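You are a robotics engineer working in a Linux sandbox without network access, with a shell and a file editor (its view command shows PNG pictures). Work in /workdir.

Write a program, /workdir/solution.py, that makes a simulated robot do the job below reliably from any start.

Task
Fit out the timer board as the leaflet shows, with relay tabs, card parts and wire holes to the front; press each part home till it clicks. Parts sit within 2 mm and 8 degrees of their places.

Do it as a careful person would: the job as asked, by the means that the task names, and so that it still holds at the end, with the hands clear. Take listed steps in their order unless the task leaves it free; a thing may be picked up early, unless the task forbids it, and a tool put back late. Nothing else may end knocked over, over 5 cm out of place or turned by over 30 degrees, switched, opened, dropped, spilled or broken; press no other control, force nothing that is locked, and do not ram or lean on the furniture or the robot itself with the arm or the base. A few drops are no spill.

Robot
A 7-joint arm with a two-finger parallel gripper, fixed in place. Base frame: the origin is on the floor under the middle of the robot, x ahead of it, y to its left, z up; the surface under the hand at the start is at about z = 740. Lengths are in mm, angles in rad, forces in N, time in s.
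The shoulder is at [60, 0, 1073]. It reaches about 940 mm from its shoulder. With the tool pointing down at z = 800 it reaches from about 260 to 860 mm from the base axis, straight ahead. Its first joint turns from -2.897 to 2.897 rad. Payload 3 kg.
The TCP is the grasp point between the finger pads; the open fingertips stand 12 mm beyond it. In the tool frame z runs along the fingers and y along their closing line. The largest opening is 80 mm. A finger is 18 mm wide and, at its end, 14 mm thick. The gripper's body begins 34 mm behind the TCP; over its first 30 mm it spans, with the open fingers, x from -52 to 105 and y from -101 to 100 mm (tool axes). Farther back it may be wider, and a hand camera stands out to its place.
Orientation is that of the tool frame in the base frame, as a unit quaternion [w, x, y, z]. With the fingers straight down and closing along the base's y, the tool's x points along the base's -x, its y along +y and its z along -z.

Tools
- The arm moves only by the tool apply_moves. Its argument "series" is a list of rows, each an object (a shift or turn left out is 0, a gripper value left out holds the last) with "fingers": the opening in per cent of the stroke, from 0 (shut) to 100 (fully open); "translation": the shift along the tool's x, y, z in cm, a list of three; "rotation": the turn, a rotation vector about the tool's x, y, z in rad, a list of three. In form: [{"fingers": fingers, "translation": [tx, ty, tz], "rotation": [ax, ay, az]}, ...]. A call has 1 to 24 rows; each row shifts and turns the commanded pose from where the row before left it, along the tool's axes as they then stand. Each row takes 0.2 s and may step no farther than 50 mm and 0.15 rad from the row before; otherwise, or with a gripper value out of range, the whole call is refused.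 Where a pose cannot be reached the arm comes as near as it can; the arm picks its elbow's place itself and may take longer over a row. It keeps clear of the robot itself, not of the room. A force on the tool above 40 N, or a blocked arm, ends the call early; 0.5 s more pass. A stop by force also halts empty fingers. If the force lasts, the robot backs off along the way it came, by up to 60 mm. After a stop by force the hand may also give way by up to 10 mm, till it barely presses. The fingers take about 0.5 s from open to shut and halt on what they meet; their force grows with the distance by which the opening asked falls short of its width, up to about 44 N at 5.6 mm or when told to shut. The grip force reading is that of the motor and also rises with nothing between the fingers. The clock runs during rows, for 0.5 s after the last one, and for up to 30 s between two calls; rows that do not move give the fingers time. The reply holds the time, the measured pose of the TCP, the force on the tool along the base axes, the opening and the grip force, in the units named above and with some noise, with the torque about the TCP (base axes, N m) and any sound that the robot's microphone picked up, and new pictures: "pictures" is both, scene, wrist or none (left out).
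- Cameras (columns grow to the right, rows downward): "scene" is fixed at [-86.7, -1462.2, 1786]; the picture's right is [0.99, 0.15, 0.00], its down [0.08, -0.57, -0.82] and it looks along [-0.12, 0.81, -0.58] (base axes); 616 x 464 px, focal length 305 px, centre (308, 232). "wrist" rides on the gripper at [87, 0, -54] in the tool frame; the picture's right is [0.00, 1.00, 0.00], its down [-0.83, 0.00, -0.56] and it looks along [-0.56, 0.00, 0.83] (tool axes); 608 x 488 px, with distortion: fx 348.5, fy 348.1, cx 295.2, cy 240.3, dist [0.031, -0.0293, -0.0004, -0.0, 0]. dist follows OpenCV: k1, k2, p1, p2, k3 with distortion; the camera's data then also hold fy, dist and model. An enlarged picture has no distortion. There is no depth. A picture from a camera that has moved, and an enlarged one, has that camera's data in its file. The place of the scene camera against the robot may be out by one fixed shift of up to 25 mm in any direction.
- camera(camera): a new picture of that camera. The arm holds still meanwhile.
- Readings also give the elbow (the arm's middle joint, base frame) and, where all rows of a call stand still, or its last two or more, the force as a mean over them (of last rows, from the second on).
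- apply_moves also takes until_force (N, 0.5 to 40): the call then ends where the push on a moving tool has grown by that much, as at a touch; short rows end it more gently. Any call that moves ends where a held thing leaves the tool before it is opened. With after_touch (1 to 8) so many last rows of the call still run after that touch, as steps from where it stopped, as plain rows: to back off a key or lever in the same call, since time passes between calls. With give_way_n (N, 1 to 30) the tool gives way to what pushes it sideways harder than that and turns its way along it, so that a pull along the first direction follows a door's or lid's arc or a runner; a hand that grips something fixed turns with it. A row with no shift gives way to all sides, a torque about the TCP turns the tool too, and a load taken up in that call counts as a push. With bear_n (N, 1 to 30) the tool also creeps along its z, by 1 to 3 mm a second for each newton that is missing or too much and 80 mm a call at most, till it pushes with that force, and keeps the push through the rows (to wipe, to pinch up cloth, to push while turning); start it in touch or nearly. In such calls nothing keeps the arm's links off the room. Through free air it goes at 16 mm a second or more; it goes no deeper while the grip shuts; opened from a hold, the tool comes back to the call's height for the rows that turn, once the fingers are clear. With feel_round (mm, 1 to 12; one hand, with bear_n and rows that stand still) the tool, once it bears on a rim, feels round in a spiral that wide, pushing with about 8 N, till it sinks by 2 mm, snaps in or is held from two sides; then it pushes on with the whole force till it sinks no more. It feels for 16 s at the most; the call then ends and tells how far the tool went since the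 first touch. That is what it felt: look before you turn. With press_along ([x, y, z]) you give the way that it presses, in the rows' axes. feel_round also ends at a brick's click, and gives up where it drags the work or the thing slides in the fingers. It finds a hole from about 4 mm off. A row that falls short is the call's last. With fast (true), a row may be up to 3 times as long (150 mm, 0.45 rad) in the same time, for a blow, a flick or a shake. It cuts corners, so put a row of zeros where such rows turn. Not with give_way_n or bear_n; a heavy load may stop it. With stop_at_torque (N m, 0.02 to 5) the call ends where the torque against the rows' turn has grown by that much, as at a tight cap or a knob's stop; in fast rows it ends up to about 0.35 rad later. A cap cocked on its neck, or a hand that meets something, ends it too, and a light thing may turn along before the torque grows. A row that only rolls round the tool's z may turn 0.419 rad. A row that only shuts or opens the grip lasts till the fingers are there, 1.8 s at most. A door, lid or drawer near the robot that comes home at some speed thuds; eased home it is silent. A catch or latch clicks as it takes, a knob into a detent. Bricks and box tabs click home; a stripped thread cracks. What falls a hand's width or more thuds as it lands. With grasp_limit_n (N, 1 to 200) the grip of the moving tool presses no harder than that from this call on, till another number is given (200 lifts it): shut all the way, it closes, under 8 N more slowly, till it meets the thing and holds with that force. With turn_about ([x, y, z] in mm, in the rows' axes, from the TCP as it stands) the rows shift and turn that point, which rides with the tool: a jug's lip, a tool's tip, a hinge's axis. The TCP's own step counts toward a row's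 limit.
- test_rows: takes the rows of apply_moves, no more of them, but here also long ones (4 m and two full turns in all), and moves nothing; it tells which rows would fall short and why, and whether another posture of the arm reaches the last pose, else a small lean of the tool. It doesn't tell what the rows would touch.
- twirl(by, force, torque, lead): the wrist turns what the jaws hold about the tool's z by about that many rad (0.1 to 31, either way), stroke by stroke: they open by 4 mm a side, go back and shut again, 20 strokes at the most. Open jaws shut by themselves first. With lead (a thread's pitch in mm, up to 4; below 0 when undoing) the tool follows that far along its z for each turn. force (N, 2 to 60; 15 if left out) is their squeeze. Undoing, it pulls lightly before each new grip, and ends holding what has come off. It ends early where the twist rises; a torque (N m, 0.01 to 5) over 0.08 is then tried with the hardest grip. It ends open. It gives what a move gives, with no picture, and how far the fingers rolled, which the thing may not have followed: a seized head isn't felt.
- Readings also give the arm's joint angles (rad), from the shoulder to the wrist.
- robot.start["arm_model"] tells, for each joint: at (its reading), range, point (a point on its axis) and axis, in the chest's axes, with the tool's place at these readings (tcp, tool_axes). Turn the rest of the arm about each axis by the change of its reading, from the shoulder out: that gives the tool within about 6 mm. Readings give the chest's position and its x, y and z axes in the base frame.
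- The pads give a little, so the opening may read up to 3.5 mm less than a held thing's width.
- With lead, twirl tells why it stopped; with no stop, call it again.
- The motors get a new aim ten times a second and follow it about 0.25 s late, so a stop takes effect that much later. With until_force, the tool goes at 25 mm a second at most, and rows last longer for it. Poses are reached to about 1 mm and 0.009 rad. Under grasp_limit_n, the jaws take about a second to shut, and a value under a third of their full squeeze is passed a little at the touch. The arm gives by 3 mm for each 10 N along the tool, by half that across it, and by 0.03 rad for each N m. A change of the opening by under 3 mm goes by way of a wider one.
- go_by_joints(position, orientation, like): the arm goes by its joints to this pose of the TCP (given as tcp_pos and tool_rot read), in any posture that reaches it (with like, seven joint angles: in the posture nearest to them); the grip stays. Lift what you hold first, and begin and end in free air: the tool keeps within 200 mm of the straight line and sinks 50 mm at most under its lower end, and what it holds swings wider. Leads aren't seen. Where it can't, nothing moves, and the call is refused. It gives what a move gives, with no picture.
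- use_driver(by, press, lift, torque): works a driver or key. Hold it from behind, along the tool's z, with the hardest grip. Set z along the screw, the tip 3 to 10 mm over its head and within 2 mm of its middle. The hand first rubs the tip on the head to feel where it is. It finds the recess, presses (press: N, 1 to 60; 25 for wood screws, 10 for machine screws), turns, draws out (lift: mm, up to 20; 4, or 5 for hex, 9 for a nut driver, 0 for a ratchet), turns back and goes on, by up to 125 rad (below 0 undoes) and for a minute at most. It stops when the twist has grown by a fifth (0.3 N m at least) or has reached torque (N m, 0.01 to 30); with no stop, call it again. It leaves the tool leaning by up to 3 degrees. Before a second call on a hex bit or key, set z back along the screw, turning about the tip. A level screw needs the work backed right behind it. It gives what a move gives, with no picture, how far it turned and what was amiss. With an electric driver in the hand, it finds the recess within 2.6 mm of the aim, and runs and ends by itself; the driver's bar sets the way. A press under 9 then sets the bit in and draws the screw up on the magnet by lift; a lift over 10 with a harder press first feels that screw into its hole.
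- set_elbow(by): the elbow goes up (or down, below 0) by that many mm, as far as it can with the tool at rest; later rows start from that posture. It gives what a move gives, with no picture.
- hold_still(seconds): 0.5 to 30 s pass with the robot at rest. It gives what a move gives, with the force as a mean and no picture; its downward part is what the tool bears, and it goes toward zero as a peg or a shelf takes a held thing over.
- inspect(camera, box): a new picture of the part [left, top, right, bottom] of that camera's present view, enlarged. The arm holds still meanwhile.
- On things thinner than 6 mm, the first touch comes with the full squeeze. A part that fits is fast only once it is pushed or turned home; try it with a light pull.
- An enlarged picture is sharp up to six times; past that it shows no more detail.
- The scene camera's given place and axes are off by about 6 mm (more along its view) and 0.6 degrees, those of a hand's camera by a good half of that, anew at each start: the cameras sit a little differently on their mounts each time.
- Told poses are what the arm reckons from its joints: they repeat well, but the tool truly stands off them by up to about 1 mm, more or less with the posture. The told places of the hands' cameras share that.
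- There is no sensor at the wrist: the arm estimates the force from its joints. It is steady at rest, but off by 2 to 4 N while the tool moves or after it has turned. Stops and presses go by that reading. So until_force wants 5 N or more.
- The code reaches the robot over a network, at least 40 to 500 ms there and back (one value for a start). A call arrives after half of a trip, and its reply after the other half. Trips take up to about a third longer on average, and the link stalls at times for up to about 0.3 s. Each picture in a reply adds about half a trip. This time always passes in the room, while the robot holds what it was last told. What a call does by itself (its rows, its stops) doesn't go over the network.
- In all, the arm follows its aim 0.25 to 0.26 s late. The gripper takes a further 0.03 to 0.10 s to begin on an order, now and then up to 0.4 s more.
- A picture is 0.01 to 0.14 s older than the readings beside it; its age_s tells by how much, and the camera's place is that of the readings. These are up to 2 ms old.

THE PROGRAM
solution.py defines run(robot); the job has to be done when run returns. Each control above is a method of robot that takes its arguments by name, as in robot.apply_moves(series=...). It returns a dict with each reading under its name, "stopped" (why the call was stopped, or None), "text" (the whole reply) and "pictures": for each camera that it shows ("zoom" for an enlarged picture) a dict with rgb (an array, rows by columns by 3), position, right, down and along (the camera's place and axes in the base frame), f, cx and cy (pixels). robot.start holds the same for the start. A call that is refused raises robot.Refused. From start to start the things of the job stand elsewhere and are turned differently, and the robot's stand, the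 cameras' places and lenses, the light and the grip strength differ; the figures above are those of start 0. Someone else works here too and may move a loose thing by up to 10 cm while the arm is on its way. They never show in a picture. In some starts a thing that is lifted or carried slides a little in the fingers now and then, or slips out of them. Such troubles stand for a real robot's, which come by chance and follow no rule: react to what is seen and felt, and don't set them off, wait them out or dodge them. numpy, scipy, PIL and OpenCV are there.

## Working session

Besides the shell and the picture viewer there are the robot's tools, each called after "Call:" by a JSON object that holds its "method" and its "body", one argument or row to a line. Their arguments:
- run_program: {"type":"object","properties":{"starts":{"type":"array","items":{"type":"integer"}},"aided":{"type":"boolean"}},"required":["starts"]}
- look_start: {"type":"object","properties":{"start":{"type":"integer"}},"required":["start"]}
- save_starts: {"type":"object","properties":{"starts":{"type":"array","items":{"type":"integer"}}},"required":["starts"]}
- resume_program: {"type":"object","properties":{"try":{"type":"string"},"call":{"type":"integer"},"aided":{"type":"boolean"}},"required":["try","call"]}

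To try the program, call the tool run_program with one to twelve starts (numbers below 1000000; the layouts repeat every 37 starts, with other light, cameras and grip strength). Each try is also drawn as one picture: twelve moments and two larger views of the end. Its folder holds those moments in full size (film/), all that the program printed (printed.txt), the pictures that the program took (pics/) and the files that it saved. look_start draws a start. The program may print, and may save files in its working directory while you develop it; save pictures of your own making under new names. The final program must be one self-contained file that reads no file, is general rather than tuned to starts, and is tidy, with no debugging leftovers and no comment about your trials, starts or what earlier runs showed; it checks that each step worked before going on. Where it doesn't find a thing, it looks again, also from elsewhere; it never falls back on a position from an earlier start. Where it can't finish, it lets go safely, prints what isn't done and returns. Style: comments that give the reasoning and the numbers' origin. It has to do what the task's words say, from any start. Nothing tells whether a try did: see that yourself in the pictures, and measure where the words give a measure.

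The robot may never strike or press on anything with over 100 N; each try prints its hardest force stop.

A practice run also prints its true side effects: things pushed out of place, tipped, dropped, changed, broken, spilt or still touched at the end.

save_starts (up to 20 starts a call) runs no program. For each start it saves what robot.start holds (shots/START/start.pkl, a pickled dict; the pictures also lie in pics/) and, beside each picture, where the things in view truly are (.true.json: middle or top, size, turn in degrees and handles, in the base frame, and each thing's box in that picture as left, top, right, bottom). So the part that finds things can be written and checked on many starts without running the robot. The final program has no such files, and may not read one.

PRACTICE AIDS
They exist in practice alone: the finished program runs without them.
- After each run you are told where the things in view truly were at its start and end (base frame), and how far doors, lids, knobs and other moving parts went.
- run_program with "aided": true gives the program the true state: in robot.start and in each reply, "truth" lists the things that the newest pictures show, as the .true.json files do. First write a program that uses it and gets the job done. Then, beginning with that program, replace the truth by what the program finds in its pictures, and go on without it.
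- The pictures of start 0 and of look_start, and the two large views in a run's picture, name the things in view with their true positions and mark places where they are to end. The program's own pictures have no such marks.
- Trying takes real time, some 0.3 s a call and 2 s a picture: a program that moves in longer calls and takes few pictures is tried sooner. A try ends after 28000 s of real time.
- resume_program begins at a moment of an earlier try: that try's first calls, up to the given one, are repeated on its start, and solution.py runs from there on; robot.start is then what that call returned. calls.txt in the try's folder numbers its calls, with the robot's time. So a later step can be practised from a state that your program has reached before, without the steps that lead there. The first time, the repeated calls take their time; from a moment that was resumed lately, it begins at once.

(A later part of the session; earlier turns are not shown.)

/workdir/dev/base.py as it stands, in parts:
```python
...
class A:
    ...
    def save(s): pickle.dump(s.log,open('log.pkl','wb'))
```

View /workdir/tmp/a.jpg

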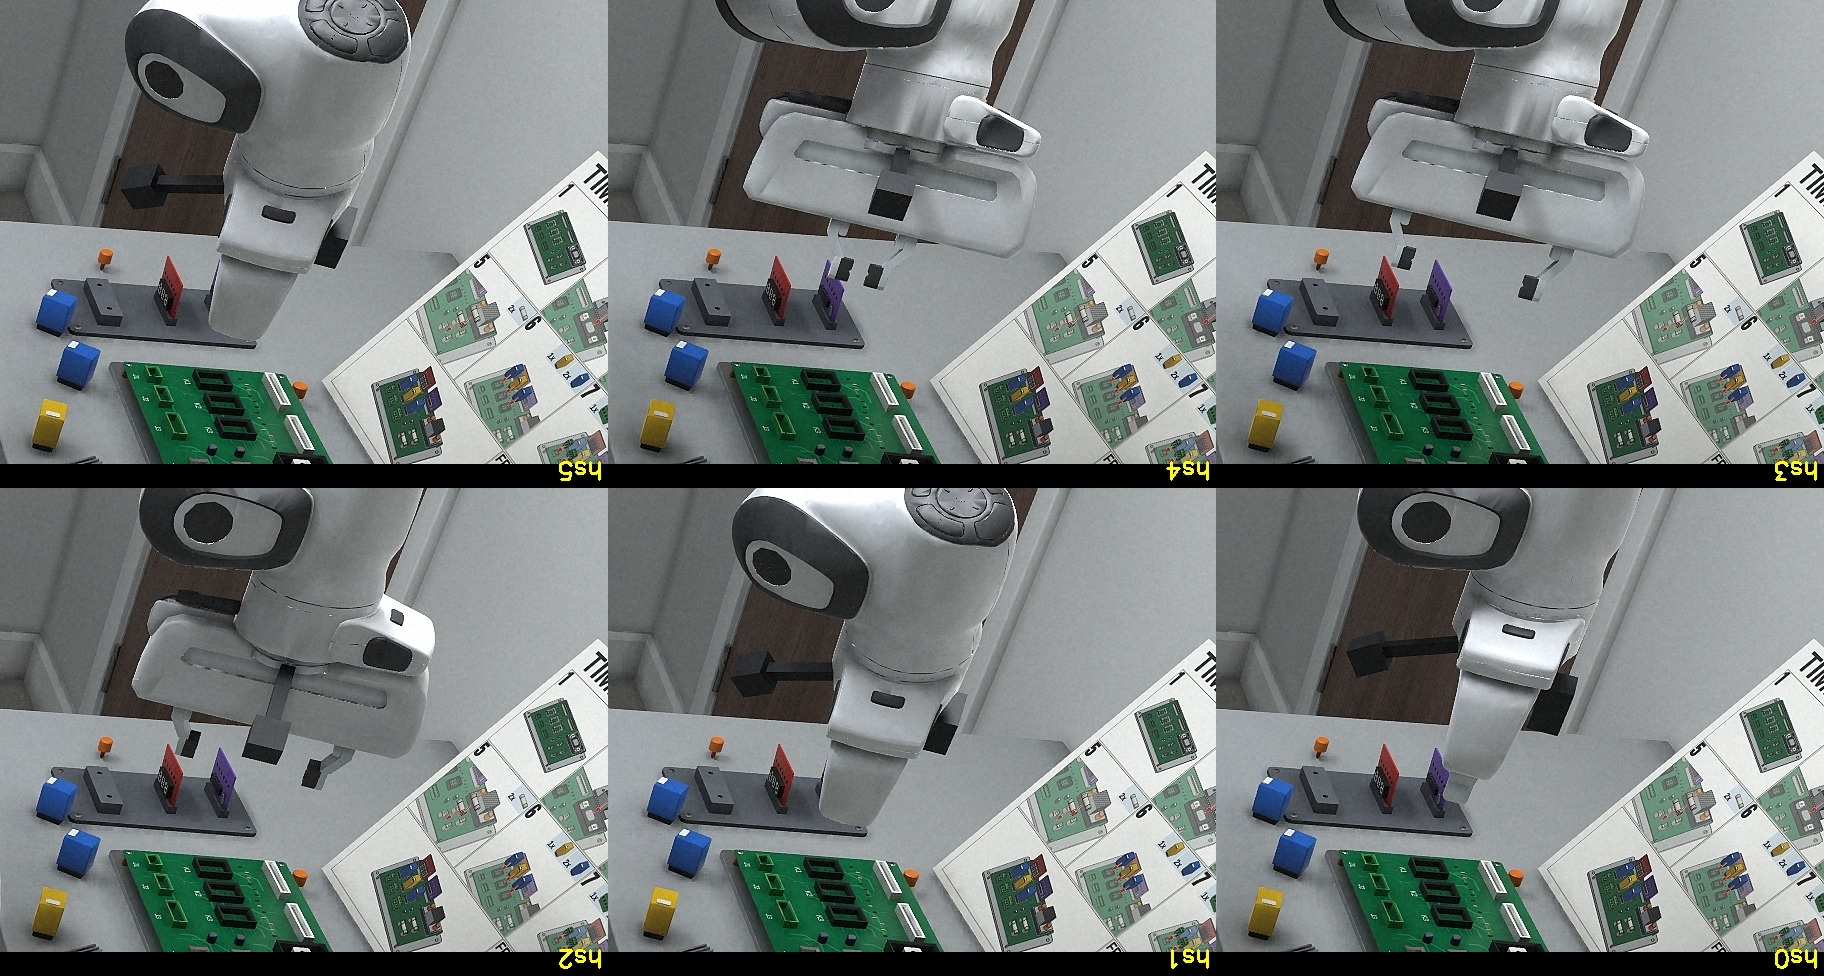

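View /workdir/tmp/b.jpg

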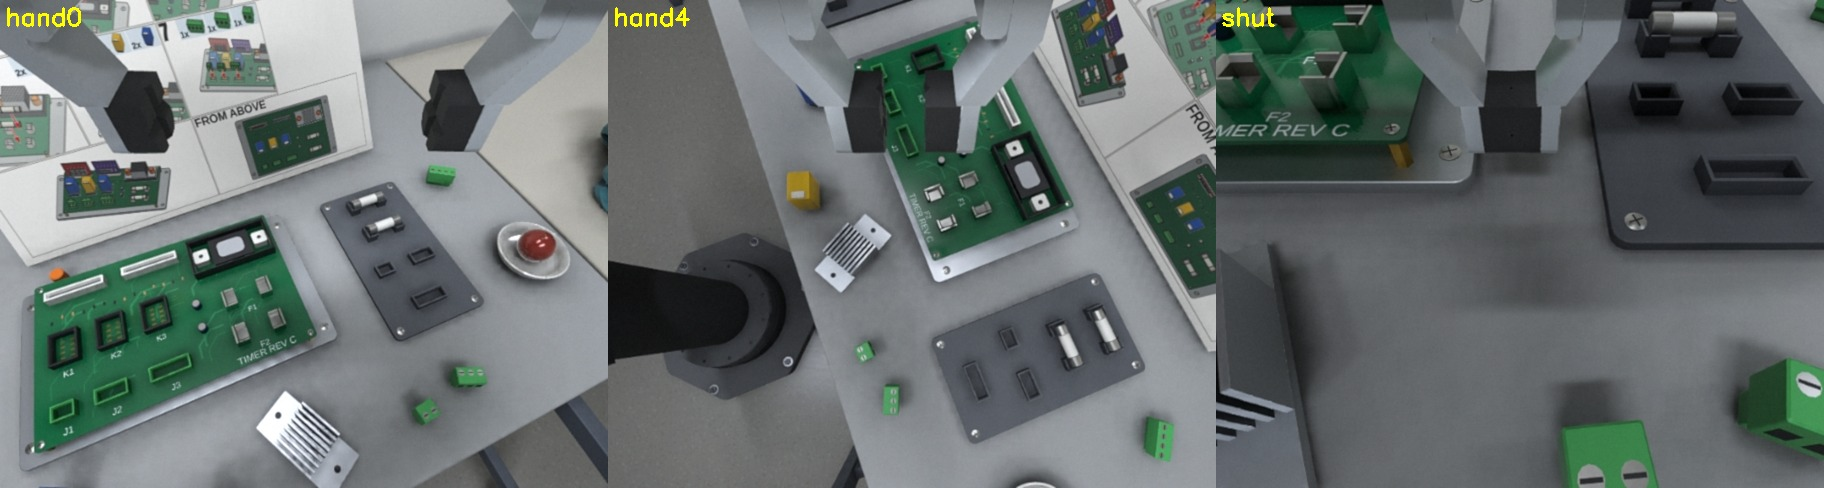

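```bash
cd /workdir; cat > dev/ba.py <<'E'
import pickle,cv2,numpy as np,re,sys
from scipy.optimize import least_squares
from scipy.sparse import lil_matrix
from scipy.spatial.transform import Rotation as Rot
def load(run,pat):
    out=[]
    for e in pickle.load(open(run+'/log.pkl','rb')):
        if e[0] and re.fullmatch(pat,e[0]) and e[1].get('pictures'):
            p=e[1]['pictures'].get('zoom') or e[1]['pictures']['wrist']; p=dict(p); p['tag']=e[0]
            R=np.stack([p['right'],p['down'],p['along']],1); u,_,v=np.linalg.svd(R); p['R']=u@v
            if 'dist' in p:
                K=np.array([[p['f'],0,p['cx']],[0,p['fy'],p['cy']],[0,0,1]]); K2=K.copy(); K2[1,1]=p['f']
                p['rgb']=cv2.undistort(p['rgb'],K,p['dist'],None,K2); p['zoom']=0
            else: p['zoom']=1
            out.append(p)
    return out
if __name__=='__main__':
    S=load('runs/006_start0',r'b\d_\d|board\d_0|(rack|tray)\dz')+load('runs/005_start0',r'b[03]_\d|board[0-3]')
    sift=cv2.SIFT_create(contrastThreshold=0.02,enable_precise_upscale=True)
    for p in S:
        k,d=sift.detectAndCompute(cv2.cvtColor(p['rgb'],cv2.COLOR_RGB2GRAY),None)
        p['k']=np.array([x.pt for x in k]); p['d']=d
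        r=np.c_[(p['k']-[p['cx'],p['cy']])/p['f'],np.ones(len(k))]@p['R'].T
        p['P']=p['position']+r*((757-p['position'][2])/r[:,2])[:,None]
    M=[]; bf=cv2.BFMatcher()
    for i,a in enumerate(S):
        for j,b in enumerate(S[:i]):
            if np.linalg.norm(a['position']-b['position'])<30: continue
            for m,n in bf.knnMatch(a['d'],b['d'],k=2):
                if m.distance<0.65*n.distance and np.linalg.norm(a['P'][m.queryIdx]-b['P'][m.trainIdx])<14 and 480<a['P'][m.queryIdx][0]<700: M.append((i,j,*a['k'][m.queryIdx],*b['k'][m.trainIdx]))
    M=np.array(M); print(len(M))
    I=M[:,:2].astype(int)
    Rs=np.array([p['R'] for p in S]); Ps=np.array([p['position'] for p in S]); F=np.array([p['f'] for p in S]); C=np.array([[p['cx'],p['cy']] for p in S]); Z=np.array([p['zoom'] for p in S])
    def rays(x,i,uv):
        R=Rs[i]@Rot.from_rotvec(x[:3]).as_matrix(); o=Ps[i]+Rs[i]@x[3:6]
        d=np.c_[(uv-C[i]+np.where(Z[i][:,None],x[7:9],x[9:11]))/(F[i]*(1+x[6]))[:,None],np.ones(len(i))]
        d=np.einsum('nij,nj->ni',R,d); return o,d/np.linalg.norm(d,axis=1)[:,None]
    def res(x):
        o1,d1=rays(x,I[:,0],M[:,2:4]); o2,d2=rays(x,I[:,1],M[:,4:6]); n=np.cross(d1,d2); n/=np.linalg.norm(n,axis=1)[:,None]
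        return np.sum((o1-o2)*n,1)
    print('raw',np.median(abs(res(np.zeros(11)))))
    for free in ([0,1,2,3,4,5],[0,1,2,3,4,5,6],[0,1,2,3,4,5,6,9,10]):
        def f(y):
            x=np.zeros(11); x[free]=y; return res(x)
        r=least_squares(f,np.zeros(len(free)),loss='cauchy',f_scale=0.2,x_scale='jac'); print(r.x.round(4),np.median(abs(r.fun)))
        if len(free)==7: x=np.zeros(11); x[free]=r.x; np.save('tmp/cal0.npy',x)
    o1,d1=rays(x,I[:,0],M[:,2:4]); o2,d2=rays(x,I[:,1],M[:,4:6]); c=np.sum(d1*d2,1); w=o2-o1
    t=(np.sum(w*d1,1)-c*np.sum(w*d2,1))/(1-c*c); P=o1+d1*t[:,None]; ok=(abs(res(x))<0.3)&(c<0.95)
    h,e=np.histogram(P[ok,2],np.arange(735,780,0.5)); print([(a,int(b)) for a,b in zip(e.tolist(),h) if b>5])
E
time python3 dev/ba.py
```

```text
11156
raw 3.014104468010025
[ 1.7000e-03 -1.4000e-03  4.4000e-03 -4.1256e+00  9.8440e-01 -7.8039e+00] 0.1511970274401091
[ 1.9000e-03 -1.3000e-03  4.4000e-03 -4.1417e+00  1.0154e+00 -8.5991e+00
  3.6000e-03] 0.15026269305697737
[ 1.8000e-03 -1.7000e-03  4.3000e-03 -4.0477e+00  9.9000e-01 -8.5422e+00
  3.4000e-03  2.4630e-01  1.2840e-01] 0.1473687053950714
[(759.0, 15), (759.5, 144), (760.0, 964), (760.5, 2871), (761.0, 849), (761.5, 98), (762.0, 47), (762.5, 11), (766.5, 11), (767.0, 18), (767.5, 28), (768.0, 55), (768.5, 69), (769.0, 69), (769.5, 27), (770.0, 26), (770.5, 12), (771.5, 6), (772.0, 9)]
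real	0m20.482s
user	0m35.193s
sys	0m1.286s
```

```bash
cd /workdir; cat > dev/ortho.py <<'E'
import sys; sys.path.insert(0,'dev')
from ba import *
x=np.load('tmp/cal0.npy')
def proj(p,P):
    R=p['R']@Rot.from_rotvec(x[:3]).as_matrix(); o=p['position']+p['R']@x[3:6]
    c=(P-o)@R; return c[...,:2]/c[...,2:]*p['f']*(1+x[6])+[p['cx'],p['cy']]
def ortho(S,z,box,k):
    X,Y=np.meshgrid(np.arange(box[0],box[1],1/k)+.5/k,np.arange(box[3],box[2],-1/k)-.5/k)
    P=np.stack([600+Y,-50-X,z+0*X],-1); st=[]
    for p in S:
        uv=proj(p,P).astype(np.float32)
        st.append(cv2.remap(p['rgb'].astype(np.float32),uv[...,0],uv[...,1],cv2.INTER_LINEAR,borderValue=(np.nan,)*3))
    im=np.nan_to_num(np.nanmedian(np.array(st),0)).astype(np.uint8)[:,:,::-1].copy()
    im=(255*(im/255.)**0.7).astype(np.uint8); o=im.copy()
    for g in range(int(np.ceil(box[0]/10))*10,int(box[1]),10):
        u=int((g-box[0])*k); cv2.line(o,(u,0),(u,im.shape[0]),(0,255,255),1); cv2.putText(im,str(g),(u+2,12),0,.4,(0,0,255),1); cv2.putText(o,str(g),(u+2,12),0,.4,(0,0,255),1)
    for g in range(int(np.ceil(box[2]/10))*10,int(box[3]),10):
        v=int((box[3]-g)*k); cv2.line(o,(0,v),(im.shape[1],v),(0,255,255),1); cv2.putText(im,str(g),(2,v-2),0,.4,(0,0,255),1); cv2.putText(o,str(g),(2,v-2),0,.4,(0,0,255),1)
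    return cv2.addWeighted(im,.75,o,.25,0)
if __name__=='__main__':
    S=load('runs/006_start0',r'b\d_\d')
    cv2.imwrite('tmp/a.jpg',ortho(S,768.5,(-130,130,-80,90),7),[1,92])
    S=load('runs/006_start0',r'rack\dz'); a=ortho(S,745.5,(-300,-170,-95,95),5)
    S=load('runs/006_start0',r'tray\dz'); b=ortho(S,745.5,(170,300,-95,95),5)
    cv2.imwrite('tmp/b.jpg',np.hstack([a,b]))
E
python3 dev/ortho.py 2>/dev/null
```

```text
Shell command timed out.
Tool interaction exceeded 880.0 seconds.
```

View /workdir/tmp/a.jpg

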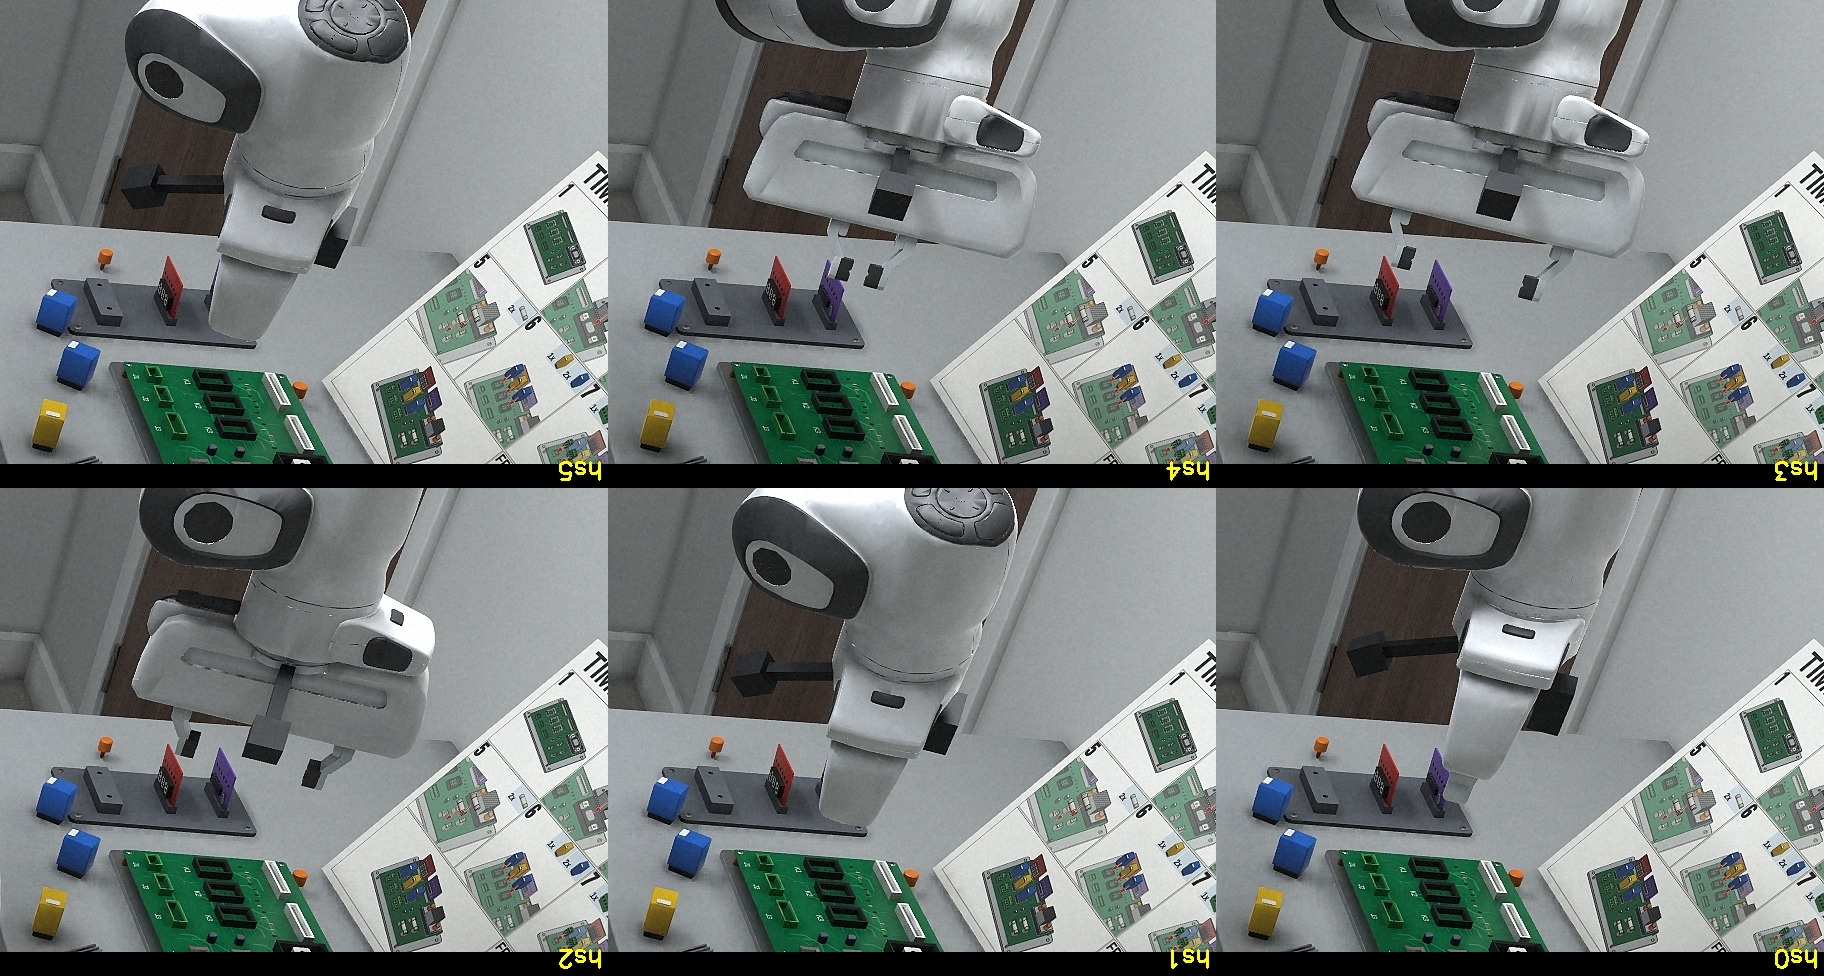

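View /workdir/tmp/b.jpg

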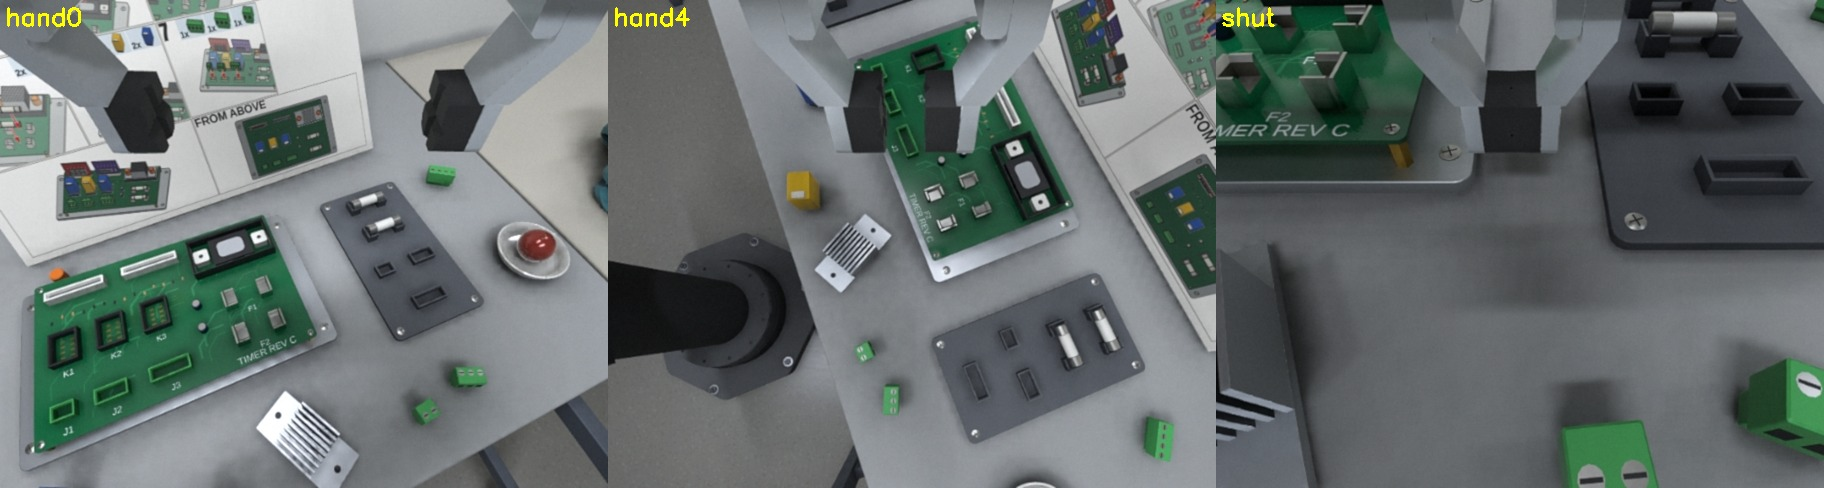

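```bash

```

```text
(no output)
```

```bash
cd /workdir; pkill -f ortho.py; cat > py <<'E'
#!/bin/bash
ulimit -v 2600000
export OMP_NUM_THREADS=1 OPENBLAS_NUM_THREADS=1
exec timeout ${T:-500} python3 "$@"
E
chmod +x py
python3 - <<'E'
s=open('dev/ortho.py').read()
s=s.replace("""    P=np.stack([600+Y,-50-X,z+0*X],-1); st=[]
    for p in S:
        uv=proj(p,P).astype(np.float32)
        st.append(cv2.remap(p['rgb'].astype(np.float32),uv[...,0],uv[...,1],cv2.INTER_LINEAR,borderValue=(np.nan,)*3))
    im=np.nan_to_num(np.nanmedian(np.array(st),0)).astype(np.uint8)[:,:,::-1].copy()
""","""    P=np.stack([600+Y,-50-X,z+0*X],-1); acc=np.zeros(P.shape,np.float32); n=np.zeros(X.shape,np.float32)+1e-6
    for p in S:
        uv=proj(p,P).astype(np.float32)
        m=(uv[...,0]>1)&(uv[...,0]<p['rgb'].shape[1]-2)&(uv[...,1]>1)&(uv[...,1]<p['rgb'].shape[0]-2)
        acc+=np.log(cv2.remap(p['rgb'],uv[...,0],uv[...,1],cv2.INTER_LINEAR).astype(np.float32)+5)*m[...,None]; n+=m
    im=np.clip(np.exp(acc/n[...,None])-5,0,255).astype(np.uint8)[:,:,::-1].copy()
""")
open('dev/ortho.py','w').write(s)
E
T=100 ./py dev/ortho.py
```

```text
(no output)
```

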